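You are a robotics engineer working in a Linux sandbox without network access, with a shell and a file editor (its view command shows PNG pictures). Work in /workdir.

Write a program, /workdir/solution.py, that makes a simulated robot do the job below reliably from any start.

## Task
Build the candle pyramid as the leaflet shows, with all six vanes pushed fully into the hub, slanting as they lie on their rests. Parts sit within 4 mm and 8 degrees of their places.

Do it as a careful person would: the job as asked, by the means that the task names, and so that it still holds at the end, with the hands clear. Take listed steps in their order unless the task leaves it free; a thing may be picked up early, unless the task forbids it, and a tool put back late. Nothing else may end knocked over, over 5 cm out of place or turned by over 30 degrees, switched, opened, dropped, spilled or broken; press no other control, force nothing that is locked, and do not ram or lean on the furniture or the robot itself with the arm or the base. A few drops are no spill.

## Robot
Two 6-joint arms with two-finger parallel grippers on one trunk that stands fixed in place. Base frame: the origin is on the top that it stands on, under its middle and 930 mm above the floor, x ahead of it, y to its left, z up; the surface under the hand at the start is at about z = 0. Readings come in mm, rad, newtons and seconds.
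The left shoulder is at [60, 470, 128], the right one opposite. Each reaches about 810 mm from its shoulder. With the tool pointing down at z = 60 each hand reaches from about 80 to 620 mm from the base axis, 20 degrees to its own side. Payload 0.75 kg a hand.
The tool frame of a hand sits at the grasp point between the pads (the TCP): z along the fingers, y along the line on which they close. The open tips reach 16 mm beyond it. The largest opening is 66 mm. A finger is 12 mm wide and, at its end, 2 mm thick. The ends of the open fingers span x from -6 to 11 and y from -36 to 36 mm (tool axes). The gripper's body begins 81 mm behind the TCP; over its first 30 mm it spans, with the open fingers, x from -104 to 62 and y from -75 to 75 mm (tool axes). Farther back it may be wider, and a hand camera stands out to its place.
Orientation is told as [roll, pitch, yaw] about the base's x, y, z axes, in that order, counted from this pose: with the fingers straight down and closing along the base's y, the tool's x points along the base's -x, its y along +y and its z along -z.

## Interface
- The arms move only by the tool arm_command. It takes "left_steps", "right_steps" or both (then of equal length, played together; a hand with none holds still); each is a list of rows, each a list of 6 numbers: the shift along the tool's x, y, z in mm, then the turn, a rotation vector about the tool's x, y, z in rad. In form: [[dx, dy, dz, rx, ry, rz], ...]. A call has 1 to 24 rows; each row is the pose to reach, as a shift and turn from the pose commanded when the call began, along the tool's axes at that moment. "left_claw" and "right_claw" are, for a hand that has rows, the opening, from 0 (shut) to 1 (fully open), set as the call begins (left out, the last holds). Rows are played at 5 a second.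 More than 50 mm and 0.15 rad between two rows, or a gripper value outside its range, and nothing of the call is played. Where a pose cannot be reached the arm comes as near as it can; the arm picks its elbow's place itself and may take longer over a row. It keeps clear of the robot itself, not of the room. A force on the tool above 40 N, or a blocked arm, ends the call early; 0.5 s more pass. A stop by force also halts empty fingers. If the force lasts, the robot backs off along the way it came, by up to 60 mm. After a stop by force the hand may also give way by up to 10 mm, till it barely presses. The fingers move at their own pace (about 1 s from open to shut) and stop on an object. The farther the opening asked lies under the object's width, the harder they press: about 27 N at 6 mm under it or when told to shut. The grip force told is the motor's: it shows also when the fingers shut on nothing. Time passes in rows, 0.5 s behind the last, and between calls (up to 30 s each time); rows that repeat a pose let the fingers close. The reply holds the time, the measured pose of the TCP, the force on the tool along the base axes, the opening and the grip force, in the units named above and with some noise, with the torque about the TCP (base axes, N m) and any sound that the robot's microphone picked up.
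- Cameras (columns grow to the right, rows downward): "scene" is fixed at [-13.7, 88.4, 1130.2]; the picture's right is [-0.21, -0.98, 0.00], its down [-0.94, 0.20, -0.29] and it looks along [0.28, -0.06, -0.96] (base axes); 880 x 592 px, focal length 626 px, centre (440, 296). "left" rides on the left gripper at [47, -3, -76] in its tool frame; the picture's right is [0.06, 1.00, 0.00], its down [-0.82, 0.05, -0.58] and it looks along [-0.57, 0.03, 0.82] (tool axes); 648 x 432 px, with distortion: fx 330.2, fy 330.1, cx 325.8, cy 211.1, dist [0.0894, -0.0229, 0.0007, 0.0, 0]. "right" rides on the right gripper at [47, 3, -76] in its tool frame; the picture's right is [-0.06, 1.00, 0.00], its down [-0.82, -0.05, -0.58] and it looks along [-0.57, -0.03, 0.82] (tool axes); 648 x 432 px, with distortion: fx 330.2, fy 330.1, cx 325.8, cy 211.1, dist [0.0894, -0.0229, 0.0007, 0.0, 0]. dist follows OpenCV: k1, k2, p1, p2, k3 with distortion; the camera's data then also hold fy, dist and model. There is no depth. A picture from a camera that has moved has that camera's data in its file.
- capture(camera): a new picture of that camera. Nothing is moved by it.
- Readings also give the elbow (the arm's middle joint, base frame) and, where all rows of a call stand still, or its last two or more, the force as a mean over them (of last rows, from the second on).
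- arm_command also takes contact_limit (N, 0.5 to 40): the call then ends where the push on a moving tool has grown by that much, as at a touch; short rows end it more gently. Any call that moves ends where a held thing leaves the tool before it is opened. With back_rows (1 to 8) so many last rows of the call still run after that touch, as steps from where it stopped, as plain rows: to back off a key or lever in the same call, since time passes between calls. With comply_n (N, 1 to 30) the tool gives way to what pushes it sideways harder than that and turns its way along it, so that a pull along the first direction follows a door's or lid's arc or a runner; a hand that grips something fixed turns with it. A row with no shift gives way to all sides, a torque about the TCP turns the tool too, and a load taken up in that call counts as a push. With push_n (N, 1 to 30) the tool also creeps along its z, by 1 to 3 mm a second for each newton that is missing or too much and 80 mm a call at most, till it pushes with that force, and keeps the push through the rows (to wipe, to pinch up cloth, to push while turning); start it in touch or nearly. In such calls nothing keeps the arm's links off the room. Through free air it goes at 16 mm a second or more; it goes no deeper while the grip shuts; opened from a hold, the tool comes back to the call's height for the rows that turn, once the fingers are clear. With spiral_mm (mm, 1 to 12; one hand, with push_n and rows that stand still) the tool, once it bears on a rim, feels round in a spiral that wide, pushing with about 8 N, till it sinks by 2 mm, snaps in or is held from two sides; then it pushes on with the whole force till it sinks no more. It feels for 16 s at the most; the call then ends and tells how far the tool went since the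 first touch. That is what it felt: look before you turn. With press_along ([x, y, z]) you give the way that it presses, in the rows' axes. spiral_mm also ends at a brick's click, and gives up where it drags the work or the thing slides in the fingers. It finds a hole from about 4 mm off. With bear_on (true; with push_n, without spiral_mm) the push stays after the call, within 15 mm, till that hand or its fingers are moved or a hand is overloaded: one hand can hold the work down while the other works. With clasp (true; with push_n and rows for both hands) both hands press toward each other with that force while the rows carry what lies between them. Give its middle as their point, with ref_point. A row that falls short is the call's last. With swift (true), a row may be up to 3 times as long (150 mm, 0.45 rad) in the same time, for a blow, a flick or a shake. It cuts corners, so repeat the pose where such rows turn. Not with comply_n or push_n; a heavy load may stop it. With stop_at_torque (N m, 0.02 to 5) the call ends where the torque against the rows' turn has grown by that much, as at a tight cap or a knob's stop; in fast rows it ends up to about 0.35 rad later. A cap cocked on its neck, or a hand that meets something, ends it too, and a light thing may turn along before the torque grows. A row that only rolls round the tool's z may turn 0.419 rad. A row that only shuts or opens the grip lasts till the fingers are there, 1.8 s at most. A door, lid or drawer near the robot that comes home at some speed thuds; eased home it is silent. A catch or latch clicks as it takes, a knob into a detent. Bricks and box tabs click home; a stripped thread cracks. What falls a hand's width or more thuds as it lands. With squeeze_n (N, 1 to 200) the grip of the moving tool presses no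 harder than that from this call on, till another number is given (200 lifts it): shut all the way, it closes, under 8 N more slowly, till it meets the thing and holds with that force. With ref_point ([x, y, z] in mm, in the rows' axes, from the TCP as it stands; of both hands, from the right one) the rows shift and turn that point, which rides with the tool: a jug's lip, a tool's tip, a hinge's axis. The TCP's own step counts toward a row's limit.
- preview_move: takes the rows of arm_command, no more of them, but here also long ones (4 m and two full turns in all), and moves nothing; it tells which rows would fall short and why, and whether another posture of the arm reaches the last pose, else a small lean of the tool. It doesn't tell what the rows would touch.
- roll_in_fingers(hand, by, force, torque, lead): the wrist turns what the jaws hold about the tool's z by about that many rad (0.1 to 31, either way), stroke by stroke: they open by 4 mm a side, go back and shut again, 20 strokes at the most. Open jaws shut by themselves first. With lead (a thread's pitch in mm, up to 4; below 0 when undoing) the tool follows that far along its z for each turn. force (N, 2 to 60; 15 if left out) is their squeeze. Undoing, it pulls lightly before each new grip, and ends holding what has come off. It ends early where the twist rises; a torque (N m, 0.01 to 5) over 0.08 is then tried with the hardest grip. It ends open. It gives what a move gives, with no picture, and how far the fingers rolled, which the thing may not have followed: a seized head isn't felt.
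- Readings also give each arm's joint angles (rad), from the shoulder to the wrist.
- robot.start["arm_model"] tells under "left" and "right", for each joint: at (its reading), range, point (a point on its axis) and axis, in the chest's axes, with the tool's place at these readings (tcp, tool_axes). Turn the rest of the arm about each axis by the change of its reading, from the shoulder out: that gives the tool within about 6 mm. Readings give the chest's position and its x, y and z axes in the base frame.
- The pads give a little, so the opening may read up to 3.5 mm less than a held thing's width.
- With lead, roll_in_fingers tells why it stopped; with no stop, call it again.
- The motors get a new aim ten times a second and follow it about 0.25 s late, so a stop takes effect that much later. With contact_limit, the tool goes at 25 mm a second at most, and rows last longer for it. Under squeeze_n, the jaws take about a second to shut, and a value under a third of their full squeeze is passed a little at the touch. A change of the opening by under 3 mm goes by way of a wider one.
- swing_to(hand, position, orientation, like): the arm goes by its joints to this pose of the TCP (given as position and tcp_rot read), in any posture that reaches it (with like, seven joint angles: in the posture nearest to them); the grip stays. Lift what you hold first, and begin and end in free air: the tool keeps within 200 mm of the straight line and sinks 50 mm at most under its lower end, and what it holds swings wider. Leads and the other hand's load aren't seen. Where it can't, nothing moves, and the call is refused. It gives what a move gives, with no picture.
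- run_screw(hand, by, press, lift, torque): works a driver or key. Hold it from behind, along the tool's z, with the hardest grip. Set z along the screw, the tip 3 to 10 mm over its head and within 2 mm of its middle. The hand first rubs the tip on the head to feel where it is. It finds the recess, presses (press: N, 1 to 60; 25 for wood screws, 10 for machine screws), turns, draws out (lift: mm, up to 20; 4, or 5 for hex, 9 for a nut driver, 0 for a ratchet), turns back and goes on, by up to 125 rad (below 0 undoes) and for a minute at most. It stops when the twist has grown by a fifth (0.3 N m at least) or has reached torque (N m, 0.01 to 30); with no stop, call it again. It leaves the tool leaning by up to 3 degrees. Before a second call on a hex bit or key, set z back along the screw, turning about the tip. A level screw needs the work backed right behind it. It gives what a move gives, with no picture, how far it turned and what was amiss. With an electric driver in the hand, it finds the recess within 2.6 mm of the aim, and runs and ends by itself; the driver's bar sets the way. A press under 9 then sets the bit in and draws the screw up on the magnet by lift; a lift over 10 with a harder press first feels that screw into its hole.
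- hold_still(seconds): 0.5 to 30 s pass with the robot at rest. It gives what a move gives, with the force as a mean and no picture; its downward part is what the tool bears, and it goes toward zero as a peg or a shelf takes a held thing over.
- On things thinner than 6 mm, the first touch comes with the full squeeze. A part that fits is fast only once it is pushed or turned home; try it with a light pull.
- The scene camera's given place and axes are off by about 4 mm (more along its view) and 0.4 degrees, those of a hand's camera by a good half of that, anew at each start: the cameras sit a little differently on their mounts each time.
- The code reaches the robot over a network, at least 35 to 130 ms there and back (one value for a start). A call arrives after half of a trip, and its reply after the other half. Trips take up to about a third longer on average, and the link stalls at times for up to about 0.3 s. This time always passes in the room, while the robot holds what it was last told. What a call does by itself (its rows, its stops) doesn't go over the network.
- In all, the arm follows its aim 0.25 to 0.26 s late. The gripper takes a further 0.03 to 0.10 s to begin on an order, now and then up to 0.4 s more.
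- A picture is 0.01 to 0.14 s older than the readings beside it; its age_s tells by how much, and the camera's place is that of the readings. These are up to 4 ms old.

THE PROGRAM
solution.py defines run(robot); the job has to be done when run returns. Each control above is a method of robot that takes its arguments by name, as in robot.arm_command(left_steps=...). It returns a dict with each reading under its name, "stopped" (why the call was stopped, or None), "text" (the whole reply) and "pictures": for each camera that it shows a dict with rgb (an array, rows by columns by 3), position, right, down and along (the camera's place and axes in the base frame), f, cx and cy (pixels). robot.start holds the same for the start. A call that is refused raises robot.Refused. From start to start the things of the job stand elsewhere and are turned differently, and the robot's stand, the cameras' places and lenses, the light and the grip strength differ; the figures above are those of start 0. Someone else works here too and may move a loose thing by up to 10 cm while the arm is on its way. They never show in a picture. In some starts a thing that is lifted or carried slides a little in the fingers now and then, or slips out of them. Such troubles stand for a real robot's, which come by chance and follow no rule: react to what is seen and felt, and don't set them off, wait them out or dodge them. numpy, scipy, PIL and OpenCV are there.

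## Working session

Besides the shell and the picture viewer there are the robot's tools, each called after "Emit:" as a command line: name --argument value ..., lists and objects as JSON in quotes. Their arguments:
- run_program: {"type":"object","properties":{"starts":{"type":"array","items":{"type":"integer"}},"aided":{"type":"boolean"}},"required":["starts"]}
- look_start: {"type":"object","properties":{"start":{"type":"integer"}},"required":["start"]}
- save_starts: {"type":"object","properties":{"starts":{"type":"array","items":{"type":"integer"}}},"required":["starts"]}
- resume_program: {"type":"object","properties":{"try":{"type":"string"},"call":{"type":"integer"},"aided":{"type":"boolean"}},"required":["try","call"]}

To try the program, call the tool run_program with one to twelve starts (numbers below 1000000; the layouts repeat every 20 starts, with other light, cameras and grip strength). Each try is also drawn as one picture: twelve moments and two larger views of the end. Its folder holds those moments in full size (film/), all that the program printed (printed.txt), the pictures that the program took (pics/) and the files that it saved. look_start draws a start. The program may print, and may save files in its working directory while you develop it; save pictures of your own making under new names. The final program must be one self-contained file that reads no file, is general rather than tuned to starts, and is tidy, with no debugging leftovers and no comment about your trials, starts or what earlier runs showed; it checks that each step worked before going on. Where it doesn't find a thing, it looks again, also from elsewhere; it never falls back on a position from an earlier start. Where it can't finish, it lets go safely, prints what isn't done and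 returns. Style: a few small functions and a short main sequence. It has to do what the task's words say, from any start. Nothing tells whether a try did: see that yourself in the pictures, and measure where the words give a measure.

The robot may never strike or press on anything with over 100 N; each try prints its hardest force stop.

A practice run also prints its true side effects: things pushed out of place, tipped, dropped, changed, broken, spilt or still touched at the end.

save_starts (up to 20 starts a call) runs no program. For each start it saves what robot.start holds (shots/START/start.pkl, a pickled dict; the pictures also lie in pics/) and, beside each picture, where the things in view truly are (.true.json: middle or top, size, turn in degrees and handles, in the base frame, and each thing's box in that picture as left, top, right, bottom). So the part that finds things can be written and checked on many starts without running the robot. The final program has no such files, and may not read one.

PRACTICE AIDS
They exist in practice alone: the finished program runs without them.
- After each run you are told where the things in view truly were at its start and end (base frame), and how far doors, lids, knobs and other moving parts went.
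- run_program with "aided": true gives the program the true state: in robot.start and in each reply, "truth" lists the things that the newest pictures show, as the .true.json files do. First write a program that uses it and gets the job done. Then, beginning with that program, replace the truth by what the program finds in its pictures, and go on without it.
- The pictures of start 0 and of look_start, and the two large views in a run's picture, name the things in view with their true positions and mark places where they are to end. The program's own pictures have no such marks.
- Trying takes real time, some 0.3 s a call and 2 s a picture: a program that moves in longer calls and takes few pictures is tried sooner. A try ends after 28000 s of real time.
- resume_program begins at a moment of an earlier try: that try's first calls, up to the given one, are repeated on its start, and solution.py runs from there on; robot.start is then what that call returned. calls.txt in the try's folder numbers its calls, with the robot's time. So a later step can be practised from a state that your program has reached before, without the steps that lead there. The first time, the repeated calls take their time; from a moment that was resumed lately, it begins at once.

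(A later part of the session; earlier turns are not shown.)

```bash
cd /workdir; cat src/d_fit.py src/e_arm.py
```

```text
# ---------------------------------------------------------------- fitting shapes to pictures

def camera_pose(picture):
    u, _, vt = np.linalg.svd(np.column_stack([picture['right'], picture['down'], picture['along']]))
    return pose(picture['position'], u @ vt)


class View(Frame):
    """A picture, the pose of its camera and the bodies that may show in it."""

    def __init__(self, picture, T, parent=None, bodies=()):
        super().__init__(T, None, parent)
        self.bodies = list(bodies)
        self.rgb = np.asarray(picture['rgb'], 'f4')
        self.tint = tint(self.rgb)
        self.size = np.array(self.rgb.shape[1::-1])
        self.f = np.array([picture['f'], picture.get('fy', picture['f'])])
        self.centre = np.array([picture['cx'], picture['cy']]) - 0.5
        self.dist = np.array(picture.get('dist', np.zeros(5)), float)

    def project(self, points):
        p = apply(inv(self.world()), points)
        xy = p[..., :2] / np.maximum(p[..., 2:], 1e-3)
        k1, k2, p1, p2, k3 = self.dist
        x, y = xy[..., 0], xy[..., 1]
        r2 = np.minimum(x * x + y * y, 2.0)
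        skew = np.stack([2 * p1 * x * y + p2 * (r2 + 2 * x * x), p1 * (r2 + 2 * y * y) + 2 * p2 * x * y], -1)
        bent = xy * (1 + r2 * (k1 + r2 * (k2 + r2 * k3)))[..., None] + np.clip(skew, -0.01, 0.01)
        return bent * self.f + self.centre

    def rays(self, pixels):
        flat = ((np.reshape(pixels, (-1, 1, 2)) - self.centre) / self.f).astype(float)
        xy = cv2.undistortPoints(flat, np.eye(3), self.dist)[:, 0]
        return unit(np.c_[xy, np.ones(len(xy))]) @ self.world()[:3, :3].T

    def eye(self):
        return self.world()[:3, 3]

    def on_level(self, pixels, z):
        rays = self.rays(pixels)
        return self.eye() + rays * ((z - self.eye()[2]) / np.minimum(rays[:, 2:], -1e-3))

    def inside(self, pixels, margin=3):
        return np.all((pixels > margin) & (pixels < self.size - 1 - margin), -1)

    def freeze(self, moving):
        """Keep the camera and the moving bodies where they stand now."""
        self.T, self.parent = self.world(), None
        self.bodies = [Frame(b.world(), b.shape) if b in moving else b for b in self.bodies]

    def expect(self, pixels, bodies=None):
        return cast(self.bodies if bodies is None else bodies, self.eye(), self.rays(pixels))

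    def materials(self):
        """The likeliest material of each pixel, with the light's colour taken from the mat and the table."""
        grid = np.mgrid[8:self.size[0]:16, 8:self.size[1]:16].reshape(2, -1).T
        material = self.expect(grid)[1]
        ground = np.isin(material, [MATERIAL['mat'], MATERIAL['table']])
        light = np.median(np.vstack([self.rgb[grid[:, 1], grid[:, 0]][ground] / RGB[material[ground]], [1, 1, 1]]), 0)
        entries = [(MATERIAL[name], RGB[MATERIAL[name]] * dim + glare) for name, dims, glares in PALETTE
                   for dim in np.geomspace(*dims, 7) for glare in glares]
        palette = tint(np.minimum(np.array([rgb for _, rgb in entries]) * light, 255))
        seen = tint(cv2.GaussianBlur(self.rgb, (0, 0), 0.7))
        nearest = (seen @ (2 * palette.T) - np.sum(palette ** 2, 1)).argmax(2)
        return np.array([m for m, _ in entries])[nearest]


PALETTE = [('table', (0.4, 1.3), [0]), ('mat', (0.52, 1.35), [0]), ('walnut', (0.45, 1.25), [0]),
           ('pine', (0.45, 1.2), [0]), ('brass', (0.4, 1.1), [0]), ('red', (0.35, 1.25), [0, 25]),
           ('black', (0.3, 1.4), [0]), ('green', (0.5, 1.1), [0, 35, 70]), ('paper', (0.7, 1.1), [0])]


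def tint(rgb):
    """Colours in a space where brightness counts for less than hue."""
    log = np.log(rgb + 20).astype('f4')
    return log - 0.65 * log.mean(-1, keepdims=True)


def lookup(image, pixels):
    return cv2.remap(image, pixels[..., 0].astype('f4'), pixels[..., 1].astype('f4'), cv2.INTER_LINEAR,
                     borderMode=cv2.BORDER_REPLICATE)


def shade(material, normal):
    return RGB[material] * (0.68 + 0.32 * np.maximum(normal[:, 2:], -0.1))


class Edges:
    """The edge points that a view should show, with the change of colour across each."""

    def __init__(self, view, subjects, wanted=None, spacing=5.0):
        self.view, eye = view, view.eye()
        self.subjects = [b for b in view.bodies if b in subjects]
        rows = []
        for number, body in enumerate(self.subjects):
            e = body.shape.outline(apply(inv(body.world()), eye))
            T = body.world()
            p = apply(T, e[:, :3])
            a, b = view.project(p), view.project(p + 0.1 * e[:, 3:] @ T[:3, :3].T)
            gap = np.linalg.norm(b - a, axis=1) * 10 * EDGE_STEP
            share = gap / (spacing * 0.4 if wanted and body in wanted else spacing)
            keep = view.inside(a) & (np.arange(len(e)) * 0.618034 % 1 < share)
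            rows.append(np.c_[np.full(len(e), number), e[:, :3], p, a, unit(b - a)[:, ::-1] * [1, -1]][keep])
        rows = np.vstack(rows + [np.zeros((0, 11))])
        if len(rows):
            distance = np.linalg.norm(rows[:, 4:7] - eye, axis=1)
            rows = rows[cast(view.bodies, eye, unit(rows[:, 4:7] - eye))[0] > distance - 0.4]
        change = np.zeros((len(rows), 3))
        if len(rows):
            pixels = rows[:, 7:9] + np.array([-2.4, -0.7, 0.7, 2.4])[:, None, None] * rows[:, 9:11]
            _, material, normal, _ = cast(view.bodies, eye, view.rays(pixels))
            colour, material = tint(shade(material, normal)).reshape(4, -1, 3), material.reshape(4, -1)
            change = colour[2] - colour[1]
            size = np.linalg.norm(change, axis=1)
            clutter = np.linalg.norm(colour[1] - colour[0], axis=1) + np.linalg.norm(colour[3] - colour[2], axis=1)
            keep = (size > np.where(material[1] == material[2], 0.19, 0.13)) & (clutter < np.maximum(0.9 * size, 0.2))
            rows, change = rows[keep], change[keep]
        self.owner, self.local, self.normal = rows[:, 0].astype(int), rows[:, 1:4], rows[:, 9:11]
        self.change = unit(change)

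    def of(self, body):
        return self.owner == (self.subjects.index(body) if body in self.subjects else -1)

    def points(self):
        T = np.array([b.world() for b in self.subjects] + [np.eye(4)])[self.owner]
        return np.einsum('nij,nj->ni', T[:, :3, :3], self.local) + T[:, :3, 3]

    def motion(self, frames):
        """The points' pixels, and how these move with each frame's six freedoms."""
        p = self.points()
        pixels = self.view.project(p)
        slope = np.stack([self.view.project(p + 0.01 * d) - pixels for d in np.eye(3)], -1) * 100
        J = np.zeros((len(p), 2, 6 * len(frames)))
        for k, frame in enumerate(frames):
            rides = np.array([frame in b.chain() for b in self.subjects] + [False])[self.owner]
            sign = rides.astype(float) - (frame in self.view.chain())
            if sign.any():
                T = frame.world()
                along = slope @ T[:3, :3] * sign[:, None, None]
                J[:, :, 6 * k:6 * k + 6] = np.concatenate([along, np.cross(apply(inv(T), p)[:, None], along)], 2)
        return pixels, J

    def search(self, reach):
        """Find each point's edge along its normal, to a part of a pixel."""
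        pixels = self.view.project(self.points())
        self.found, self.weight = pixels, np.zeros(len(pixels))
        if not len(pixels):
            return
        s = np.arange(-2 * reach - 4, 2 * reach + 5) / 2
        line = pixels[:, None] + s[:, None] * self.normal[:, None]
        aside = self.normal[:, None, ::-1] * [1, -1]
        rgb = sum(lookup(self.view.rgb, line + k * aside) for k in (-0.8, 0, 0.8)) / 3
        jump = tint(rgb[:, 6:]) - tint(rgb[:, :-6])
        strength = np.einsum('nsk,nk->ns', jump, self.change)
        strength *= np.clip((abs(strength) / (np.linalg.norm(jump, axis=2) + 1e-6) - 0.2) / 0.5, 0, 1)
        s = s[3:-3]
        slope = np.linalg.norm(rgb[:, 5:-1] - rgb[:, 1:-5], axis=2)
        peak = (slope[:, 1:-1] >= slope[:, :-2]) & (slope[:, 1:-1] > slope[:, 2:])
        merit = peak * np.sqrt(np.maximum(strength[:, 1:-1], 0)) * (1 - 0.5 * (s[1:-1] / reach) ** 2)
        k, n = merit.argmax(1) + 1, np.arange(len(pixels))
        a, b, c = slope[n, k - 1], slope[n, k], slope[n, k + 1]
        shift = s[k] + 0.25 * np.clip((a - c) / np.minimum(a - 2 * b + c, -1e-6), -1, 1)
        self.found = pixels + shift[:, None] * self.normal
        self.weight = np.clip((strength[n, k] - 0.035) / 0.09, 0, 1) * (merit.max(1) > 0)

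    def misses(self):
        return np.sum((self.found - self.view.project(self.points())) * self.normal, 1)


def spread(shift, tilt, pivot=(0, 0, 0)):
    """The root of a pose's covariance, from mm and from degrees about a pivot."""
    root = np.diag(np.r_[np.broadcast_to(shift, 3), rad(np.broadcast_to(tilt, 3))] + 1e-6)
    root[:3, 3:] = np.cross(pivot, root[3:, 3:]).T
    return root


class Fit:
    """Moves the free frames, each within its spread, till the subjects' edges lie on those in the views."""

    def __init__(self, views, subjects, free):
        self.views, self.subjects, self.frames = views, subjects, list(free)
        self.prior = [f.T.copy() for f in self.frames]
        self.root = np.zeros((6 * len(free),) * 2)
        for k, f in enumerate(self.frames):
            self.root[6 * k:6 * k + 6, 6 * k:6 * k + 6] = free[f]
        self.x = np.zeros(len(self.root))

    def set(self, x):
        self.x = x
        for f, T, v in zip(self.frames, self.prior, (self.root @ x).reshape(-1, 6)):
            f.T = T @ step(v)

    def sample(self, spacing=5.0):
        self.edges = [Edges(v, self.subjects, self.frames, spacing) for v in self.views]

    def sweep(self, width=2.5, budget=5000):
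        """Try a grid over the freedoms that move the edges most; returns the grid's step in pixels."""
        self.sample(9.0)
        sets = [(e, *e.motion(self.frames)) for e in self.edges if len(e.owner)]
        if not sets:
            return 0
        A = np.vstack([J.reshape(-1, len(self.x)) for _, _, J in sets]) @ self.root
        size, modes = np.linalg.eigh(A.T @ A / (len(A) / 2))
        size, pitch = np.sqrt(np.maximum(size, 1e-12)), 2.0
        while np.prod(2 * np.floor(width * size / pitch) + 1) > budget:
            pitch *= 1.1
        ticks = [np.arange(-n, n + 1) * pitch / s for s, n in zip(size, np.floor(width * size / pitch))]
        grid = np.array(list(itertools.product(*ticks))) @ modes.T
        score, count = np.zeros(len(grid)), 0
        for e, pixels, J in sets:
            soft = cv2.GaussianBlur(e.view.tint, (0, 0), pitch * 0.5)
            slopes = np.dstack([np.gradient(soft, axis=1), np.gradient(soft, axis=0)]).reshape(-1, 6) * (pitch + 1)
            want = (e.normal[:, :, None] * e.change[:, None]).reshape(-1, 6).astype('f4')
            for i in range(0, len(pixels), 1 + len(pixels) // 400):
                at = np.clip(pixels[i] + 0.5 + grid @ (J[i] @ self.root).T, 0, e.view.size - 1).astype(int)
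                g = slopes[at[:, 1] * e.view.size[0] + at[:, 0]]
                power = np.sum(g * g, 1)
                score += np.maximum(g @ want[i], 0) ** 2 / (power + 0.004)
                count += 1
        self.set(self.x + grid[np.argmax(score / count - 0.004 * np.sum((grid + self.x) ** 2, 1))])
        return pitch

    def solve(self, softness):
        for _ in range(4):
            H, g = np.eye(len(self.x)), -self.x
            for e in self.edges:
                pixels, J = e.motion(self.frames)
                A = np.einsum('nk,nkj->nj', e.normal, J) @ self.root
                miss = np.sum((e.found - pixels) * e.normal, 1)
                w = e.weight / (1 + (miss / softness) ** 2) ** 2 / max(softness, 1.0) ** 2
                H, g = H + A.T @ (A * w[:, None]), g + A.T @ (w * miss)
            self.set(self.x + np.linalg.solve(H, g))
        self.covariance = self.root @ np.linalg.inv(H) @ self.root.T

    def refine(self, reaches=(8, 5, 3, 2)):
        self.x = np.linalg.solve(self.root, np.concatenate([offset(T, f.T) for T, f in zip(self.prior, self.frames)]))
        for reach in reaches:
            self.sample()
            for _ in range(2):
                for e in self.edges:
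                    e.search(reach)
                self.solve(reach * 0.5)
        return self

    def expected(self, body):
        """The number of the body's edge points that the pictures should show."""
        return sum(e.of(body).sum() for e in self.edges)

    def support(self, *bodies):
        """The share and the number of the bodies' edge points that the pictures bear out."""
        good = [ok for e in self.edges for b in bodies for ok in ((e.weight > 0.15) & (abs(e.misses()) < 1.1))[e.of(b)]]
        return sum(good) / max(len(good), 1), int(sum(good))

    def merit(self, *bodies):
        share, count = self.support(*bodies)
        return share * share * count

    def first_view(self):
        """This fit, with all views but the first left out of its verdicts."""
        self.views, self.edges = self.views[:1], self.edges[:1]
        return self

    def filled(self, body):
        """The share of the body's picture that has its colour."""
        matches = [[]]
        for view in self.views:
            corners = np.clip(view.project(apply(body.world(), body.shape.skin)), 0, view.size - 1).astype(int)
            (x0, y0), (x1, y1) = corners.min(0), corners.max(0) + 1
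            pixels = np.mgrid[x0:x1:3, y0:y1:3].reshape(2, -1).T
            _, material, _, number = view.expect(pixels)
            own = np.array([b is body for b in view.bodies] + [False])[number]
            matches.append((view.materials[pixels[:, 1], pixels[:, 0]] == material)[own])
        return np.concatenate(matches).sum() / max(len(np.concatenate(matches)), 1)

    def doubt(self, frame):
        k = 6 * self.frames.index(frame)
        return self.covariance[k:k + 6, k:k + 6]


# ---------------------------------------------------------------- the arms

UPPER_ARM, FOREARM, HAND, BEND = 305.85, 300.0, 199.75, np.arctan2(59.55, 300)
LOWEST = np.array([-3.0, -1.75, 0.36, -3.0, 0.2, -3.0])
HIGHEST = np.array([3.0, 1.18, 2.95, 3.0, 2.1, 3.0])
PARKED = rad([0, -48, 124, 0, 85, 0])
POINTING_DOWN = np.diag([-1.0, 1.0, -1.0])
FULL_OPENING = 66.0


def tool_axes(azimuth, lean=0, roll=0):
    """Fingers that lean from straight down toward the azimuth, then roll (degrees)."""
    return rot(rad(azimuth) * Z) @ rot(-rad(lean) * Y) @ POINTING_DOWN @ rot(rad(roll) * Z)


def links(q):
    """The upper arm, forearm and tool for these joint angles, from the shoulder."""
    swing = rot(q[0] * Z)
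    upper, fore = swing @ rot((q[1] + BEND) * Y), swing @ rot((q[1] + q[2]) * Y)
    elbow, tool = UPPER_ARM * upper[:, 2], fore @ rot(q[3] * Z) @ rot(q[4] * Y) @ rot(q[5] * Z)
    return pose(R=upper), pose(elbow, fore), pose(elbow + FOREARM * fore[:, 2] + HAND * tool[:, 2], tool)


def joints(T):
    """The joint angles for one or many tool poses; the elbow is past its limit where they are out of reach."""
    R = T[..., :3, :3]
    x, y, z = np.moveaxis(T[..., :3, 3] - HAND * R[..., 2], -1, 0)
    cos = (x * x + y * y + z * z - UPPER_ARM ** 2 - FOREARM ** 2) / (2 * UPPER_ARM * FOREARM)
    swing, bend = np.arctan2(y, x), np.arccos(np.clip(cos, -1, 1))
    upper = np.arctan2(np.hypot(x, y), z) - np.arctan2(FOREARM * np.sin(bend), UPPER_ARM + FOREARM * np.cos(bend))
    out = np.stack([np.cos(swing), np.sin(swing), 0 * swing], -1)
    along = out * np.sin(upper + bend)[..., None] + Z * np.cos(upper + bend)[..., None]
    aside = np.cross(Z, out)
    M = np.stack([np.cross(aside, along), aside, along], -2) @ R
    return np.stack([swing, upper - BEND, bend + BEND, np.arctan2(M[..., 1, 2], M[..., 0, 2]),
                     np.arccos(np.clip(M[..., 2, 2], -1, 1)), np.arctan2(M[..., 2, 1], -M[..., 2, 0])], -1)


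def within_limits(q):
    return np.all((q > LOWEST) & (q < HIGHEST), -1)


def sag_and_friction(q):
    """By how much the joints give under the arm's weight, and by how much they trail when they move."""
    fore = np.sin(q[1] + q[2])
    load = max(np.sin(q[1] + BEND) + 0.55 * fore, 0)
    return rad([0, load, 0.55 * fore, 0, 0.1, 0]), rad([0.28, 0.15 + 0.45 * load, 0.42 * fore, 0.13, 0.15, 0.35])


class Arm:
    """One arm: where it truly is, learnt from its camera, and moves that allow for its soft joints."""

    def __init__(self, robot, name, stand):
        self.robot, self.name, self.stand = robot, name, stand
        self.side = 1 if name == 'left' else -1
        self.shoulder = pose([60, 470 * self.side, 128])
        self.error = np.zeros(18)           # of the shoulder's pose, the joints' zeros and the tool's pose
        self.covariance = np.diag(np.r_[9, 9, 6, rad([0.4, 0.4, 0.4, 1.5, 1.5, 1.5, 2.5, 2.5, 2.5]),
                                        1.5, 1.5, 1.5, rad([0.3, 0.3, 0.3])] ** 2)
        self.upper, self.fore = Frame(pose(), link_shape()), Frame(pose(), link_shape())
        self.hand = Frame(pose(), gripper_shape())
        self.fingers = [Frame(pose(), finger_shape(side), self.hand) for side in (1, -1)]
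        self.bodies = [*self.fingers, self.hand, self.fore, self.upper]
        self.camera = Frame(inv(self.tool_reading(robot.start)) @ camera_pose(robot.start['pictures'][name]))
        self.nominal_camera = self.camera.T
        self.aim, self.adrift, self.way = None, True, np.zeros(6)
        self.held, self.q, self.mishaps = None, None, []
        self.read(robot.start)

    def tool_reading(self, reply):
        R = Rotation.from_euler('xyz', reply[self.name + '_tcp_rot']).as_matrix()
        return pose(reply[self.name + '_position'], R @ POINTING_DOWN)

    def read(self, reply):
        self.width, self.force = reply[self.name + '_gripper_width'], np.array(reply[self.name + '_wrist_force'])
        self.take_reading(self.tool_reading(reply))

    def take_reading(self, T):
        q = joints(inv(self.shoulder) @ T)
        moved = 0 if self.q is None else min(norm(q - self.q), 1.0)
        self.covariance[12:, 12:] += spread(0.3, 0.06) ** 2 * moved
        self.q = q
        self.show()

    def root(self, error):
        return self.stand.T @ self.shoulder @ step(error[:6])

    def tool(self, q=None, error=None):
        """The tool's true pose at these joint readings."""
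        q, error = self.q if q is None else q, self.error if error is None else error
        return self.root(error) @ links(q + error[6:12])[2] @ step(error[12:])

    def joints_for(self, T):
        return joints(inv(self.root(self.error)) @ T @ inv(step(self.error[12:]))) - self.error[6:12]

    def show(self, q=None, width=None):
        """Set the arm's bodies as they would stand at these joints, or as they stand now."""
        q, width = self.q if q is None else q, self.width if width is None else width
        self.upper.T, self.fore.T, hand = (self.root(self.error) @ T for T in links(q + self.error[6:12]))
        self.hand.T = hand @ step(self.error[12:])
        for finger, side in zip(self.fingers, (1, -1)):
            finger.T = pose([0, side * width / 2, 0])

    def doubt(self):
        """How the tool's pose hangs on the errors, and its covariance."""
        T = self.tool()
        A = np.array([offset(T, self.tool(error=self.error + 1e-5 * d)) for d in np.eye(18)]).T / 1e-5
        return A, A @ self.covariance @ A.T + spread(0.15, 0.03) ** 2

    def learn(self, T, covariance):
        """Take in the tool's pose as a picture has shown it."""
        A, before = self.doubt()
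        gain = self.covariance @ A.T @ np.linalg.inv(before)
        self.error = self.error + gain @ offset(self.tool(), T)
        self.covariance = self.covariance - gain @ (before - covariance) @ gain.T
        self.show()

    def strain(self, q):
        """A cost for joints near their limits or near where a step went wrong; infinite out of reach."""
        near = np.clip(1 - np.minimum(q - LOWEST, HIGHEST - q) / [0.3, 0.3, 0.8, 0.3, 0.5, 0.3], 0, 1)
        cost = np.sum(near ** 2 * [2, 2, 3, 2, 2, 2], -1) + 0.1 * q[..., 3] ** 2
        cost += sum(2 * np.exp(-np.sum((q - mishap) ** 2, -1) / 0.15) for mishap in self.mishaps)
        return np.where(within_limits(q), cost, np.inf)

    def command(self, rows, **options):
        try:
            reply = self.robot.arm_command(**{self.name + '_steps': np.asarray(rows, float).tolist()}, **options)
        except self.robot.Refused as refusal:
            self.adrift = True
            raise Failed(f'the {self.name} arm refused a move: {refusal}')
        trouble = reply['stopped'] or ('short by' in reply['text'] and 'a pose was out of reach')
        self.read(self.robot.hold_still(seconds=1) if trouble else reply)
        self.adrift |= bool(trouble)
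        if self.held and self.width < 0.45 * self.held.kind.width:
            part, self.held = self.held, None
            part.lose()
            raise Failed(f'the {part.kind.name} left the fingers')
        if trouble:
            raise Failed(f'the {self.name} arm was stopped: {trouble}')

    def take_up(self):
        """Make the commanded pose known again; where that is refused, the readings stand in for it."""
        self.aim, self.way = self.q - sag_and_friction(self.q)[0], np.zeros(6)
        T = self.shoulder @ links(self.aim)[2]
        angles = Rotation.from_matrix(T[:3, :3] @ POINTING_DOWN).as_euler('xyz')
        with contextlib.suppress(self.robot.Refused):
            self.read(self.robot.swing_to(hand=self.name, position=T[:3, 3].tolist(), orientation=angles.tolist()))
            self.adrift = False

    def send(self, aims):
        for first in range(0, len(aims), 24):
            start, chunk = links(self.aim)[2], aims[first:first + 24]
            self.aim = chunk[-1]
            self.command([offset(start, links(q)[2]) for q in chunk])

    def follow(self, path, pace=45.0):
        """Go through these joint positions, by no more than `pace` mm a row."""
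        if self.adrift:
            self.take_up()
        aims, last = [self.aim], self.q
        for q in path:
            sag, friction = sag_and_friction(q)
            self.way = np.clip(self.way + (q - last) / rad(0.15), -1, 1)
            aims += subdivide(aims[-1], q - sag + friction * self.way, pace)
            last = q
        self.send(aims[1:])

    def reach(self, poses):
        path = self.joints_for(np.array(poses))
        if not within_limits(path).all():
            raise Failed(f'the {self.name} arm cannot reach')
        return path

    def move(self, T, pace):
        """Go straight to a tool pose."""
        start = self.tool()
        v = offset(start, T)
        count = int(max(norm(v[:3]) / (0.7 * pace), norm(v[3:]) / 0.1)) + 1
        self.follow(self.reach([start @ step(v * (k + 1) / count) for k in range(count)]), pace)

    def run_up(self, T, way):
        """Come to a pose along `way` with every joint moving, so that friction leaves much the same miss each time."""
        line = self.reach([shifted(T, -way * back) for back in (32, 24, 17, 11, 7, 4.5, 2.7, 1.2, 0)])
        span = line[-1] - line[0]
        extra = np.sign(span) * np.maximum(rad([0.5, 0.9, 0.7, 0.6, 0.6, 0.8]) - abs(span), 0)
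        path = line - np.outer([1, 0.65, 0.3, 0, 0, 0, 0, 0, 0], extra)
        self.follow([line[2], path[0], *path])

    def ease(self):
        """Stop pressing and stay."""
        self.way = np.zeros(6)
        self.follow([self.q])

    def grip(self, width):
        self.command(np.zeros((1, 6)), **{self.name + '_claw': width / FULL_OPENING})


def subdivide(a, b, pace):
    """Joint positions from a to b that are each within a row's step of the last."""
    for count in itertools.count(1):
        path = np.linspace(a, b, count + 1)
        tools = [links(q)[2] for q in path]
        steps = np.array([offset(A, B) for A, B in zip(tools, tools[1:])]).reshape(-1, 2, 3)
        if np.all(np.linalg.norm(steps, axis=2) < [pace, 0.14]):
            return list(path[1:])
```

```bash
cd /workdir; cat src/f_parts.py src/g_bench.py
```

```text
# ---------------------------------------------------------------- the parts: how they may lie and be gripped

PAD = np.array([2.7, 0, 9])       # the middle of the fingers' hold, in the tool's axes


class Kind:
    """A sort of part. `middle` and `radius` bound its colours; tilts and twists (degrees) are the ways it may lie."""

    def __init__(self, name, shape, colour, middle, radius, tilts, twists, width, grasps):
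        self.name, self.shape, self.colour, self.width = name, shape, MATERIAL[colour], width
        self.middle, self.radius = np.array(middle, float), radius
        self.round, self.two_sided = name in ('singer', 'pillar'), name in ('pillar', 'vane')
        self.lies = [rot(rad(yaw) * Z) @ rot(rad(tilt) * Y) @ rot(rad(twist) * Z)
                     for tilt in tilts for twist in twists for yaw in (range(0, 360, 20) if tilt else [0])]
        self.grasps, self.grasp_costs = (np.array(column) for column in zip(*grasps))


def grasp(point, azimuth, lean, roll, depth):
    """The tool's pose on a part when `point` lies between the pads, `depth` behind the fingertips."""
    return pose(point, tool_axes(azimuth, lean, roll)) @ pose([-PAD[0], 0, depth - 16])


def upright_grasps(heights, depth, leans=(15, 25, 35, 45, 50, 55, 60, 65, 75, 90, 105, 120, 132)):
    return [(grasp([0, 0, height], azimuth, lean, roll, depth), cost + ((lean - 30) / 30) ** 2 + roll / 120)
            for height, cost in heights for lean in leans for roll in (0, 180) for azimuth in range(0, 360, 15)]


TURNTABLE = Kind('turntable', turntable_shape(), 'green', [0, 0, 20], 57, (0, 13, 26, 112), [0], 6,
                 upright_grasps([(115, 0), (140, 0.5), (62, 2)], 10))
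SINGER = Kind('singer', singer_shape(), 'red', [0, 0, 24], 36, (0, 70, 90), [0], 20, upright_grasps([(25, 0)], 6))
PILLAR = Kind('pillar', pillar_shape(), 'pine', [0, 0, 66], 66, (0, 75, 90), [0], 20,
              upright_grasps([(78, 0), (116, 0.7)], 9))
CROSS = Kind('cross', cross_shape(), 'walnut', [0, 0, 6], 100, (0, 12), range(0, 90, 15), 26,
             [(grasp(-out * level(rad(azimuth)) + 8 * Z, azimuth, lean, 0, 4), ((lean - 35) / 30) ** 2 + out / 100)
              for azimuth in range(0, 360, 90) for lean in range(15, 60, 5) for out in (32, 45)])
HUB = Kind('hub', hub_shape(), 'red', [0, 0, 14], 29, (0, 24, 90, 140), (0, 20, 40), 15.4,
           upright_grasps([(31, 0)], 4.5, (0, 15, 25, 35, 45, 60, 75)))
VANE = Kind('vane', vane_shape(), 'pine', [64, 0, 0], 64, (0, 30, 150), (90, -90), 8,
            [(turn(rad(twist) * X) @ grasp([24, 0, 0], 180, lean, roll, 2.5 if twist else 5),
              ((lean - 20) / 15) ** 2 + roll / 90 + abs(twist) / 6)
             for lean in range(0, 45, 5) for roll in (0, 180) for twist in (0, -30, 30)])


class Part(Frame):
    def __init__(self, kind, T=None):
        super().__init__(pose() if T is None else T, kind.shape)
        self.kind, self.found, self.sure, self.fitted = kind, T is not None, T is not None, False
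        self.setbacks, self.lying = 0, self.T[:3, :3]

    def middle(self):
        return apply(self.world(), self.kind.middle)

    def spread(self, shift, tilt, pivot=None):
        return spread(shift, np.multiply(tilt, [1, 1, not self.kind.round]),
                      self.kind.middle if pivot is None else pivot)

    def flip(self):
        """Take the other of the two poses in which a two-sided part looks the same."""
        self.T = self.T @ pose(self.kind.middle, rot(np.pi * X)) @ pose(-self.kind.middle)

    def ride(self, parent):
        T = self.world()
        self.parent, self.T = parent, T if parent is None else inv(parent.world()) @ T

    def lose(self):
        self.ride(None)
        self.found = self.sure = self.fitted = False


def patches(view, kind, others):
    """The middles of the patches of a kind's colour that the other bodies do not account for."""
    mask = cv2.morphologyEx((view.materials[::2, ::2] == kind.colour).astype('u1'), cv2.MORPH_OPEN, np.ones((2, 2)))
    cells = np.argwhere(mask)
    if not len(cells):
        return []
    depth, material = view.expect(cells[:, ::-1] * 2, others)[:2]
    mask[tuple(cells[np.isin(material, [kind.colour, MATERIAL['robot'], MATERIAL['unknown']])].T)] = 0
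    area = np.zeros(mask.shape)
    area[tuple(cells.T)] = (2 * depth / view.f[0]) ** 2
    count, labels, _, middles = cv2.connectedComponentsWithStats(cv2.morphologyEx(mask, cv2.MORPH_OPEN, np.ones((2, 2))))
    areas = np.bincount(labels.ravel(), area.ravel(), count)
    return [2 * middles[k] for k in np.argsort(-areas) if k and areas[k] > 2.5 * kind.radius][:6]


def guesses(view, kind, pixel, others):
    """Ways in which a part may lie at this pixel, as (area explained, share of it borne out, pose)."""
    spot = view.on_level(pixel, 30)[0]
    ground = max(60 - cast(others, spot + 30 * Z, -Z[None])[0][0], 0)
    depth = norm(spot - view.eye())
    cell = kind.radius / 16 * view.f[0] / depth
    grid = pixel + cell * np.moveaxis(np.mgrid[-26:27, -26:27], 0, -1)[..., ::-1]
    behind, expected = (a.reshape(53, 53) for a in view.expect(grid, others)[:2])
    spots = np.clip(np.rint(grid), 0, view.size - 1).astype(int)
    seen = view.materials[spots[..., 1], spots[..., 0]]
    open_ = view.inside(grid, 0) & (behind > depth - kind.radius)
    colours = [kind.colour] + ([MATERIAL['black'], MATERIAL['pine']] if kind is SINGER else [])
    evidence = np.dstack([open_ * np.where(seen == c, expected != c, -0.7 if c == kind.colour else -0.1)
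                          for c in colours]).astype('f4')
    rays, trial, found = view.rays(grid[8:-8, 8:-8]), Frame(pose(), kind.shape), []
    for R in kind.lies:
        height = ground - ((kind.shape.skin - kind.middle) @ R[2]).min()
        trial.T = pose(view.on_level(pixel, height)[0] - R @ kind.middle, R)
        material = cast([trial], view.eye(), rays)[1].reshape(37, 37)
        template = np.dstack([material == c for c in colours]).astype('f4')
        score = cv2.matchTemplate(evidence, template, cv2.TM_CCORR)
        row, column = np.unravel_index(score.argmax(), score.shape)
        middle = view.on_level(grid[18 + row, 18 + column], height)[0]
        share = min(score.max() / max(template[..., 0].sum(), 1), 1)
        found.append((score.max() * (1 + 0.03 * R[2, 2]), share, pose(middle - R @ kind.middle, R)))
    return found


def recognise(view, part):
    """Poses in which the view may show the part, the likeliest first."""
    others = [b for b in view.bodies if b is not part]
    found = [g for pixel in patches(view, part.kind, others) for g in guesses(view, part.kind, pixel, others)]
    return sorted((g for g in found if g[1] > 0.4), key=lambda g: -g[0])


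# ---------------------------------------------------------------- the bench: what stands where, and looking at it

class Bench:
    def __init__(self, robot):
        self.robot = robot
        self.stand = Frame(pose([-330, 0, 0]), stand_shape())
        self.shoulders = Frame(pose(), shoulders_shape(), self.stand)
        self.room, self.lamp, self.mat, self.racks, self.base = (
            Frame(pose(), shape()) for shape in (room_shape, lamp_shape, mat_shape, racks_shape, base_shape))
        self.turntable, self.hub, self.cross = Part(TURNTABLE), Part(HUB), Part(CROSS, CROSS_REST)
        self.singers = [Part(SINGER) for _ in SINGER_HOLES]
        self.pillars = [Part(PILLAR, T) for T in PILLAR_RACK]
        self.vanes = [Part(VANE, T) for T in VANE_RESTS]
        self.parts = [self.turntable, self.hub, *self.singers, *self.pillars, self.cross, *self.vanes]
        self.left, self.right = self.arms = [Arm(robot, name, self.stand) for name in ('left', 'right')]
        self.scene_error = pose()

    def other(self, arm):
        return self.right if arm is self.left else self.left

    def things(self):
        return [self.lamp, self.shoulders, self.room, self.stand, *self.landmarks()] + [p for p in self.parts if p.found]

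    def bodies(self):
        """What hides things in a picture."""
        return self.things()[2:] + self.left.bodies + self.right.bodies

    def obstacles(self, arm):
        return [b for b in self.things() if arm.hand not in b.chain()] + self.other(arm).bodies

    def riders(self, part):
        """The part and all that is fitted to it."""
        return [p for p in [self.base, *self.parts] if part in p.chain()]

    def landmarks(self):
        return [self.mat, self.racks, self.base]


def scene_view(bench, picture=None):
    picture = picture or bench.robot.capture(camera='scene')['pictures']['scene']
    return View(picture, camera_pose(picture) @ bench.scene_error, bench.stand, bench.bodies())


def hand_view(bench, arm):
    picture = bench.robot.capture(camera=arm.name)['pictures'][arm.name]
    arm.take_reading(camera_pose(picture) @ inv(arm.nominal_camera))
    return View(picture, arm.camera.T, arm.hand, bench.bodies())


def find_mat(bench):
    """Find where the robot stands to the mat, from the scene camera."""
    view = scene_view(bench)
    marks = bench.landmarks() + [p for p in bench.parts if p.found]
    view.bodies = [bench.room, *marks]
    rough = Fit([view], marks, {bench.stand: spread([60, 60, 0], [0, 0, 1.5])})
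    rough.sweep()
    rough.sweep(0.25)
    for arm in bench.arms:
        arm.show()
    view.bodies = bench.bodies()
    fit = Fit([view], marks, {bench.stand: spread([10, 10, 0], [0, 0, 0.7]), view: spread([3, 3, 6], 0.4)}).refine()
    bench.scene_error = bench.scene_error @ inv(fit.prior[1]) @ view.T
    for arm in bench.arms:
        arm.show()
    if fit.support(*marks)[0] < 0.5:
        raise Failed('the mat was not found')


def calibrate_camera(robot, arm):
    """Find how the hand's camera sits on its mount from the open fingers in its pictures."""
    arm.grip(FULL_OPENING)
    reading = arm.tool_reading(robot.hold_still(seconds=2))
    pictures = [robot.capture(camera=arm.name)['pictures'][arm.name], robot.start['pictures'][arm.name]]
    arm.nominal_camera = inv(reading) @ camera_pose(pictures[0])
    fingers = [Frame(f.T, f.shape) for f in arm.fingers]
    arm.camera.T = arm.nominal_camera
    fit = Fit([View(p, pose(), arm.camera, fingers) for p in pictures], fingers,
              {arm.camera: spread([1.5, 1.5, 2.5], 0.2)})
    fit.sweep()
    fit.refine()


def fit_roughly(views, subjects, frame, root):
    fit = Fit(views, subjects, {frame: root})
    if fit.sweep() > 3:
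        fit.sweep(0.5)
    fit.refine((6, 3))


def look(bench, arms, doubts=None, earlier=()):
    """Take a picture with each of these hands, and fit the hands, the base and the doubted parts to them."""
    views, doubts = [hand_view(bench, arm) for arm in arms], doubts or {}
    roots = {arm.hand: np.linalg.cholesky(arm.doubt()[1]) for arm in arms}
    fit = Fit(views + list(earlier), bench.landmarks() + list(doubts),
              {**roots, bench.base: spread([0.4, 0.4, 0], [0, 0, 0.2]), **doubts})
    marks = bench.landmarks() + [p for p in bench.parts if p.sure and p not in doubts and p.parent is None]
    for arm, view in zip(arms, views):
        fit_roughly([view], marks, arm.hand, 1.5 * roots[arm.hand])
    for part, root in doubts.items():
        fit_roughly(fit.views, bench.riders(part), part, root)
    fit.refine((3, 2))
    seen = [(arm, arm.hand.T, fit.doubt(arm.hand)) for arm in arms]
    for view in views:
        view.freeze([b for arm in bench.arms for b in arm.bodies])
    for arm, T, covariance in seen:
        arm.learn(T, covariance)
    if fit.expected(bench.base) > 60 and fit.support(bench.base)[0] < 0.3:
        follow_base(bench, views)
    return fit


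def follow_base(bench, views):
    """Find the base anew; if it stands elsewhere, the step in hand is given up."""
    base, before, scene = bench.base, bench.base.T, scene_view(bench)
    for shown, shift, tilt in (([scene], 45, 0), ([scene], 3, 15), ([scene, *views], 2, 2)):
        fit = Fit(shown, bench.riders(base), {base: spread([shift, shift, 0], [0, 0, tilt])})
        fit.sweep()
        fit.refine((5, 3, 2))
    if fit.support(base)[0] > 0.5 and norm(offset(before, base.T)[:3]) > 2:
        raise Failed('the base has been moved')
    base.T = before


def peek(bench, doubts):
    """Fit the doubted parts alone to a picture from each hand, for when the whole pyramid may be leaning."""
    views = [hand_view(bench, arm) for arm in bench.arms]
    fit = Fit(views, list(doubts), doubts)
    for part, root in doubts.items():
        fit_roughly(views, bench.riders(part), part, root)
    return fit.refine((3, 2))


def borne_out(fit, part):
    """Whether the pictures show the part's edges; where these are faint, its colour must fill its outline."""
    share, count = fit.support(part)
    return count > 12 and (share > 0.45 or share > 0.2 and fit.filled(part) > 0.8)


def missing(fit, part):
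    """Whether the part should show well in the pictures, and does not."""
    return fit.expected(part) > 40 and fit.support(part)[0] < 0.25 and fit.filled(part) < 0.5


def find_holes(turntable, views):
    """Turn the empty turntable about its shaft till its holes lie on the dark spots of its disc."""
    angles = rad(np.arange(-60, 60, 2))
    ring = np.array([0 * X] + [6.8 * level(k * np.pi / 3) for k in range(6)])
    points = apply(turntable.world(), [rot(a * Z) @ hole + ring for a in angles for hole in SINGER_HOLES])
    darkness = np.zeros(len(points))
    for view in views:
        pixels, away = view.project(points), points[:, 0] - view.eye()
        light = np.log(lookup(view.rgb, pixels)[..., 1] + 5)
        clear = cast(view.bodies, view.eye(), unit(away))[0] > np.linalg.norm(away, axis=1) - 5
        darkness += np.clip(light[:, 1:].min(1) - light[:, 0], 0, 0.6) * (clear & view.inside(pixels).all(1))
    turntable.T = turntable.T @ turn(angles[np.argmax(darkness.reshape(-1, 3).sum(1) - 0.05 * abs(angles))] * Z)
    Fit(views, [turntable], {turntable: turntable.spread(0.3, [0.3, 0.3, 3])}).refine((5, 3, 2))


def find_turn(bench, holder, views):
    """See if the turntable or the hub is turned as thought, and else try it at every turn about the shaft."""
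    riders, start = bench.riders(holder), holder.T
    if riders == [bench.turntable]:
        return find_holes(holder, views)
    results = [(12, start)]
    for angle in rad(np.arange(0, 360, 20)):
        holder.T = start @ turn(angle * Z)
        fit = Fit(views, riders, {holder: holder.spread(0.5, [1, 1, 5])})
        fit.sweep(budget=400)
        share, count = fit.refine((5, 3, 2)).support(*(riders[1:] or riders))
        results.append((share * share * count * (share > 0.4) * (1 if np.cos(angle) > 0.9 else 0.75), holder.T))
        if angle == 0 and share > 0.55 and count > 40:
            break
    holder.T = max(results, key=lambda r: r[0])[1]


def find_in_hand(part, seen):
    """Try a held part swung, rolled or slid between the pads; True if the pictures bear that out better than `seen`."""
    def score(fit):
        return fit.merit(part) * fit.filled(part)

    def settle(T, sweep):
        part.T, pivot = T, PAD - T[:3, 3]
        if sweep:
            fit = Fit(seen.views, [part], {part: np.kron(np.eye(2), T[:3, :3].T) @ spread([7, 0, 7], [0, 3.5, 0], pivot)})
            fit.sweep()
            fit.sweep(0.5, 1000)
        fit = Fit(seen.views, [part], {part: part.spread(2, 4, pivot @ T[:3, :3])}).refine((6, 3, 2))
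        return score(fit), borne_out(fit, part) and fit.filled(part) > 0.35, part.T

    start, to_beat = part.T, 1.3 * score(seen) * borne_out(seen, part)
    swung = [pose(PAD, rot(rad(a) * Y)) @ pose(-PAD) @ start for a in (0, -12, 12, -25, 25, -40, 40, -55, 55, -70, 70)]
    rolled = [start @ turn(rad(a) * X) for a in (-30, -15, 15, 30) if part.kind is VANE]
    best = max((settle(T, True) for T in swung + rolled), key=lambda r: r[0])[2]
    slid = [best @ pose(d * unit(part.kind.middle)) for d in range(-20, 21, 4)]
    merit, sound, best = max((settle(T, False) for T in slid), key=lambda r: r[0])
    part.T = best if sound and merit > to_beat else start
    return part.T is best


def find_in_socket(bench, view, vane):
    """See if a lost vane sits in a socket that was thought to be free."""
    seats = free_seats(bench.hub, SOCKETS, bench.vanes)
    view.bodies.append(vane)
    for seat in seats:
        vane.parent, vane.T = bench.hub, seat
        fit = Fit([view], [vane], {vane: vane.spread(3, 3)})
        fit.sweep()
        if fit.refine((3, 2)).support(vane)[0] > 0.4 and fit.filled(vane) > 0.7:
            vane.T, vane.found, vane.sure = seat, True, True
            return True
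    view.bodies.remove(vane)
    vane.lose()
    return False


def free_seats(holder, seats, parts):
    """The seats on a holder that none of these parts has taken."""
    return [T for T in seats
            if all(norm(apply(T, p.kind.middle) - apply(p.T, p.kind.middle)) > 35 for p in parts if p.parent is holder)]


def identify(bench, views, part):
    """Fit the part to the patch of its colour in the last view; True if the pictures bear that out."""
    part.ride(None)
    for view in views:
        view.bodies = [b for b in view.bodies if b is not part] + [part]
    tried, results, found = [], [], recognise(views[-1], part)
    for score, _, T in [(max([g[0] for g in found], default=1), 1, part.T)] + found:
        if len(tried) < 6 and all(differ(part.kind, T, other) for other in tried):
            tried.append(T)
            part.T = T
            fit = Fit(views, [part], {part: part.spread(4, 9)})
            fit.sweep(budget=3000)
            fit.sweep(0.5, 1000)
            results.append((fit.refine((6, 3, 2)).merit(part) * score * borne_out(fit, part), part.T))
    best, part.T = max(results + [(0, part.T)], key=lambda r: r[0])
    part.found = part.sure = best > 0
    if part.kind.two_sided and part.T[2, 2] < 0:
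        part.flip()
    skin, toward_eye = apply(part.T, part.shape.skin), views[-1].eye() - part.middle()
    sunk = np.max(ground_level(skin[:, 0], skin[:, 1]) - skin[:, 2], initial=0)
    part.T = shifted(part.T, toward_eye * sunk / toward_eye[2])
    return part.sure


def differ(kind, A, B):
    turned = angle_between(A[:3, 2], B[:3, 2]) if kind.round else deg(norm(offset(A, B)[3:]))
    return turned > 15 or norm(apply(A, kind.middle) - apply(B, kind.middle)) > kind.radius / 2


def spot_lost(bench, view):
    """Give a rough place to each lost part that shows in the view."""
    for part in bench.parts:
        found = [] if part.found else recognise(view, part)
        if found:
            part.T, part.found, part.sure = found[0][2], True, False
            view.bodies.append(part)
```

```bash
cd /workdir; cat src/h_plan.py
```

```text
# ---------------------------------------------------------------- planning moves

AWKWARD = 5.0       # a grasp that costs more than this is worth a change of grip


def travel(a, b):
    return np.max(abs(a - b) * [2, 2, 2, 1, 1, 1], -1)


def cheapest(costs, extra, tries=400):
    """The index with the least cost plus extra(index), and that sum; `extra` is slow and never negative."""
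    best, least = None, np.inf
    for k in np.argsort(costs)[:tries]:
        if not costs[k] < least - 0.05:
            break
        total = costs[k] + extra(k)
        if total < least:
            best, least = k, total
    return best, least


def gap_at(bench, arm, q, limit=25.0):
    """How near the arm and its load come to anything at these joints."""
    arm.show(q)
    obstacles = bench.obstacles(arm)
    gap = clearance(arm.bodies[:4] + [b for b in [arm.held] if b], obstacles, limit)
    arm.show()
    return gap


def crowding(bench, arm, poses, width):
    """A cost for how near the hand comes to things at these tool poses; infinite if it cannot be there."""
    fingers, body = 6.0, 25.0
    obstacles = [b for b in bench.things() if b not in (bench.mat, bench.room, arm.held)]
    for q in arm.joints_for(np.array(poses)):
        if not within_limits(q):
            body = 0
            break
        arm.show(q, width)
        fingers = clearance(arm.fingers, obstacles, fingers)
        body = clearance(arm.bodies[2:4], obstacles + [bench.mat, bench.room], body)
        if fingers < 1 or body < 6 or clearance(arm.fingers, [bench.mat, bench.room], 1) < 0.7:
            body = 0
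            break
    arm.show()
    return np.inf if body < 6 else 3 * (1 - fingers / 6) ** 2 + 2 * (1 - body / 25) ** 2


def backed(T, distance):
    return T @ pose(-distance * Z)


def exits(arm, q):
    """Joint positions above and behind the tool's pose at q, and with the arm drawn in."""
    T = arm.tool(q)
    poses = [shifted(backed(T, back), up * Z) for back in (0, 50, 110) for up in (0, 45, 100, 170, 250)]
    found = arm.joints_for(np.array(poses[1:]))
    drawn = [[q[0], *rad(pair), *wrist] for pair in ((-35, 118), (-10, 103), (12, 78))
             for wrist in (q[3:], [0, rad(180 - sum(pair) - 10), q[5]])]
    return [*found[within_limits(found)], *drawn]


def route(bench, arm, goal):
    """Joint positions that lead to the goal joints high and clear of everything, or None."""
    nodes = np.array([arm.q, goal, *exits(arm, arm.q), *exits(arm, goal)])
    ends = np.array([arm.tool(q)[:3, 3] for q in nodes[:2]])
    gaps = np.array([gap_at(bench, arm, q) * 0.6 - 0.5 for q in nodes[:2]])

    def free(q):
        away = arm.tool(q)[:3, 3] - ends
        aside = np.linalg.norm(away[:, :2], axis=1)
        need = min(15, *(gaps + 0.08 * np.linalg.norm(away, axis=1)))
        high = ends[0, 2] + away[0, 2] > min(130, *(ends[:, 2] - 25 + 0.5 * aside))
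        return high and gap_at(bench, arm, q, need + 1) > need

    @functools.cache
    def passable(i, j):
        path = subdivide(nodes[i], nodes[j], 22.0)[::-1]
        return all(free(path[k]) for k in np.argsort(np.arange(len(path)) * 0.618034 % 1))

    costs = np.linalg.norm((nodes[:, None] - nodes) * [2, 2, 2, 1, 1, 0.5], axis=2) + 0.1
    while True:
        before = dijkstra(costs, indices=1, return_predecessors=True)[1]
        legs, i = [], 0
        while before[i] >= 0:
            legs.append((i, before[i]))
            i = before[i]
        blocked = next((leg for leg in legs if not passable(*leg)), None)
        if blocked is None:
            return [q for i, j in legs for q in subdivide(nodes[i], nodes[j], 42.0)] or None
        costs[blocked] = costs[blocked[::-1]] = np.inf


def go(bench, arm, T, make_way=True):
    """Take the tool to a pose by a clear way."""
    goal, other = arm.reach(T), bench.other(arm)
    path = route(bench, arm, goal) if clearance(ghost(arm, T), other.bodies, 30) > 20 or not make_way else None
    if path is None and make_way and not other.held:
        park(bench, other)
        path = route(bench, arm, goal)
    if path is None:
        raise Failed(f'no clear way for the {arm.name} arm')
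    arm.follow(path, 48.0)


def park(bench, arm):
    go(bench, arm, arm.tool(PARKED), False)


def viewpoint(bench, arm, points, distance, dip, azimuth=None, across=None, avoid=(), shun=()):
    """A tool pose from which the hand's camera sees the points past `avoid`, and that keeps out of `shun`."""
    target = np.mean(points, 0)
    options = np.array(list(itertools.product(range(-180, 180, 15), range(10, 90, 10), (1, 1.25, 1.55, 1.9))), float)
    options[:, 2] *= distance
    poses = []
    for turned, down, far in options:
        R = tool_axes(turned, 55 - down)
        poses.append(pose(target - R @ apply(arm.camera.T, far * Z), R))
    q = arm.joints_for(np.array(poses))
    costs = arm.strain(q) + ((options[:, 1] - dip) / 25) ** 2 + 2.5 * (options[:, 2] / distance - 1) + 0.2 * travel(q, arm.q)
    if azimuth is not None:
        costs += 2 - 2 * np.cos(rad(options[:, 0]) - azimuth)
    if across is not None:
        costs += 1.5 * np.cos(rad(options[:, 0]) - across) ** 2

    def hindrance(k):
        arm.show(q[k])
        obstacles = [b for b in bench.things() if b is not bench.other(arm).held] + list(avoid)
        eye, gap = apply(arm.hand.T, arm.camera.T[:3, 3]), clearance(arm.bodies[:4], obstacles + list(shun), 45)
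        arm.show()
        hidden = cast(obstacles, eye, unit(points - eye))[0] < np.linalg.norm(points - eye, axis=1) - 12
        return np.inf if gap < 22 else (1 - gap / 45) + 6 * hidden.mean()

    best, _ = cheapest(costs, hindrance)
    if best is None:
        raise Failed(f'no place from which the {arm.name} hand can look')
    return poses[best]


def watch(bench, arm, poses, points, width):
    """Bring the other hand to where it sees the points and is clear of the arm at these tool poses."""
    watcher, ghosts = bench.other(arm), [b for T in poses for b in ghost(arm, T, width)]
    rotor = [Frame(pose(), rotor_shape(), bench.base)] if bench.hub.fitted else []
    go(bench, watcher, viewpoint(bench, watcher, points, 190, 35, across=heading(poses[0][:3, 2]),
                                 avoid=arm.bodies + ghosts, shun=rotor))


def ghost(arm, T, width=None):
    """Copies of the arm's bodies as they would stand at a tool pose."""
    arm.show(arm.joints_for(T), width)
    bodies = [Frame(b.world(), b.shape) for b in arm.bodies]
    arm.show()
    return bodies


class Place:
    """Where a part is to go: its seats on a holder (any will do) and the way in, in the part's axes.

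    `depth` is the length of the hole, and `costs` tell the handy seats from the awkward ones.
    """

    def __init__(self, holder, seats, depth, way=-Z, costs=0.0):
        self.holder, self.seats, self.depth, self.way, self.known = holder, np.array(seats), depth, way, {}
        self.costs = np.broadcast_to(costs, len(seats))

    def only(self, k):
        return Place(self.holder, self.seats[k:k + 1], self.depth, self.way)

    @property
    def poses(self):
        return self.holder.world() @ self.seats

    def shortfall(self, k, part):
        """How far the part is short of a seat, how far off the seat's axis, and by how many degrees it is turned."""
        off = offset(self.poses[k], part.world())
        short = -off[:3] @ self.way
        return short, norm(off[:3] + short * self.way), deg(norm(off[3:]))

    def entered(self, part):
        """The seat in whose hole the part sits, or None."""
        short, aside, turned = np.array([self.shortfall(k, part) for k in range(len(self.seats))]).T
        k = np.argmin(aside + 0.2 * turned)
        return k if -4 < short[k] < self.depth - 1 and aside[k] < 10 and turned[k] < 25 else None

    def short_of(self, k, distance):
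        """The part's pose this far short of a seat."""
        return self.holder.world() @ self.seats[k] @ pose(-self.way * distance)


def turned_about(T, count):
    return [T @ turn(2 * np.pi * k / count * Z) for k in range(count)]


def choose_place(bench, arm, part, grip, place, start, known):
    """The cheapest of a place's poses for a part held with this grip (the tool's pose on the part)."""
    def crowded(k):
        T = place.short_of(k, place.depth / 4) @ grip
        key = (T.round(1) + 0.0).tobytes()
        if key not in known:
            known[key] = crowding(bench, arm, [T, high[k], backed(T, 45)], part.kind.width + 12)
        return known[key]

    high = pose(30 * Z) @ place.short_of(slice(None), place.depth + 20) @ grip
    q = arm.joints_for(place.poses @ grip)
    strain = np.maximum(arm.strain(q), arm.strain(arm.joints_for(high)))
    return cheapest(strain + place.costs + 0.4 * travel(q, start), crowded, 40)


def seat_for(bench, arm, place):
    """The best of a place's seats for the part as the arm holds it now, or None."""
    return choose_place(bench, arm, arm.held, inv(arm.held.T), place, arm.q, {})[0] if len(place.seats) else None


def reach_for(bench, arm, part, T):
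    """The cost of gripping a part with the tool at T, and the best opening for that."""
    poses = [T, backed(T, 25), backed(T, 55), shifted(T, 35 * Z)]
    choices = [(crowding(bench, arm, poses, part.kind.width + spare), part.kind.width + spare) for spare in (14, 8)]
    return min(choices, key=lambda choice: choice[0])


def choose_grasp(bench, arm, part, place):
    """The cheapest grasp with which the arm can both take the part and put it in its place."""
    grasps, known = part.kind.grasps, place.known.setdefault(arm, {})
    tools = part.world() @ grasps
    q = arm.joints_for(tools)
    lever = np.sum(np.cross(part.middle() - tools[:, :3, :3] @ PAD - tools[:, :3, 3], Z) * tools[:, :3, 1], 1)
    costs = arm.strain(q) + part.kind.grasp_costs + (lever / 60) ** 4 + np.where(tools[:, 2, 2] > -0.35, np.inf, 0)
    at_place, can = np.zeros(len(grasps)), costs < np.inf
    at_place[can] = (arm.strain(arm.joints_for(place.poses @ grasps[can, None])) + place.costs).min(1)

    def rest(k):
        part.found = False
        cost = choose_place(bench, arm, part, grasps[k], place, q[k], known)[1] - at_place[k]
        part.found = True
        return cost if cost == np.inf else cost + reach_for(bench, arm, part, tools[k])[0]

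    best, cost = cheapest(costs + at_place, rest, 900)
    return cost, arm, None if best is None else grasps[best]


def best_grasp(bench, part, place, arms):
    """The cost, the arm and the grip; a lying pillar is flipped if its other end goes in more easily."""
    def choose():
        return min((choose_grasp(bench, arm, part, place) for arm in arms), key=lambda choice: choice[0])

    best = choose()
    if part.kind is PILLAR and abs(part.T[2, 2]) < 0.5:
        part.flip()
        other = choose()
        if other[0] < best[0]:
            return other
        part.flip()
    return best


def free_spots(bench, part):
    """Points on the mat or the table with room for the part, the nearest first."""
    room = Frame(pose(), Shape().lathe('unknown', [(part.kind.radius + 5, 3), (part.kind.radius + 5, 60)]))
    others = [b for b in bench.things() if b is not part] + [Frame(pose(), rotor_shape(), bench.base)]
    spots = []
    for x, y in itertools.product(range(-190, 200, 20), range(-520, 540, 20)):
        room.T = pose([x, y, ground_level(x, y)])
        on_one_level = room.T[2, 3] == 0 or min(x - MAT_X[0], MAT_X[1] - x, y - MAT_Y[0], MAT_Y[1] - y) > 35
        if on_one_level and clearance([room], others, 1) > 0:
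            spots.append(room.T[:3, 3])
    chosen = []
    for spot in sorted(spots, key=lambda p: norm(p - part.middle())):
        if all(norm(spot - other) > 130 for other in chosen):
            chosen.append(spot)
    return chosen


def resting_poses(bench, part):
    """Poses in which the part can be laid down, with their costs: an empty rest is better than the table."""
    others = [p for p in bench.parts if p is not part and p.found]
    rests = free_seats(None, {VANE: VANE_RESTS, CROSS: [CROSS_REST]}.get(part.kind, []), others)
    height = -((part.shape.skin - part.kind.middle) @ part.lying[2]).min()
    flat = [T @ pose(R=part.lying) @ pose(-part.kind.middle)
            for spot in free_spots(bench, part) for T in turned_about(pose(spot + height * Z), 12)]
    return rests + flat, [0] * len(rests) + [5] * len(flat)


def staging(bench, part, place, arms):
    """Where the part may be laid down, turned so that it can then be taken to its place."""
    here, seats, costs = part.T, [], []
    for part.T, extra in zip(*resting_poses(bench, part)):
        cost = best_grasp(bench, part, place, arms)[0] if len(seats) < 16 else np.inf
        if cost < AWKWARD:
            seats.append(part.T)
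            costs.append(2 * cost + extra)
    part.T = here
    return Place(bench.mat, seats, 0, -part.lying[2], costs) if seats else None
```

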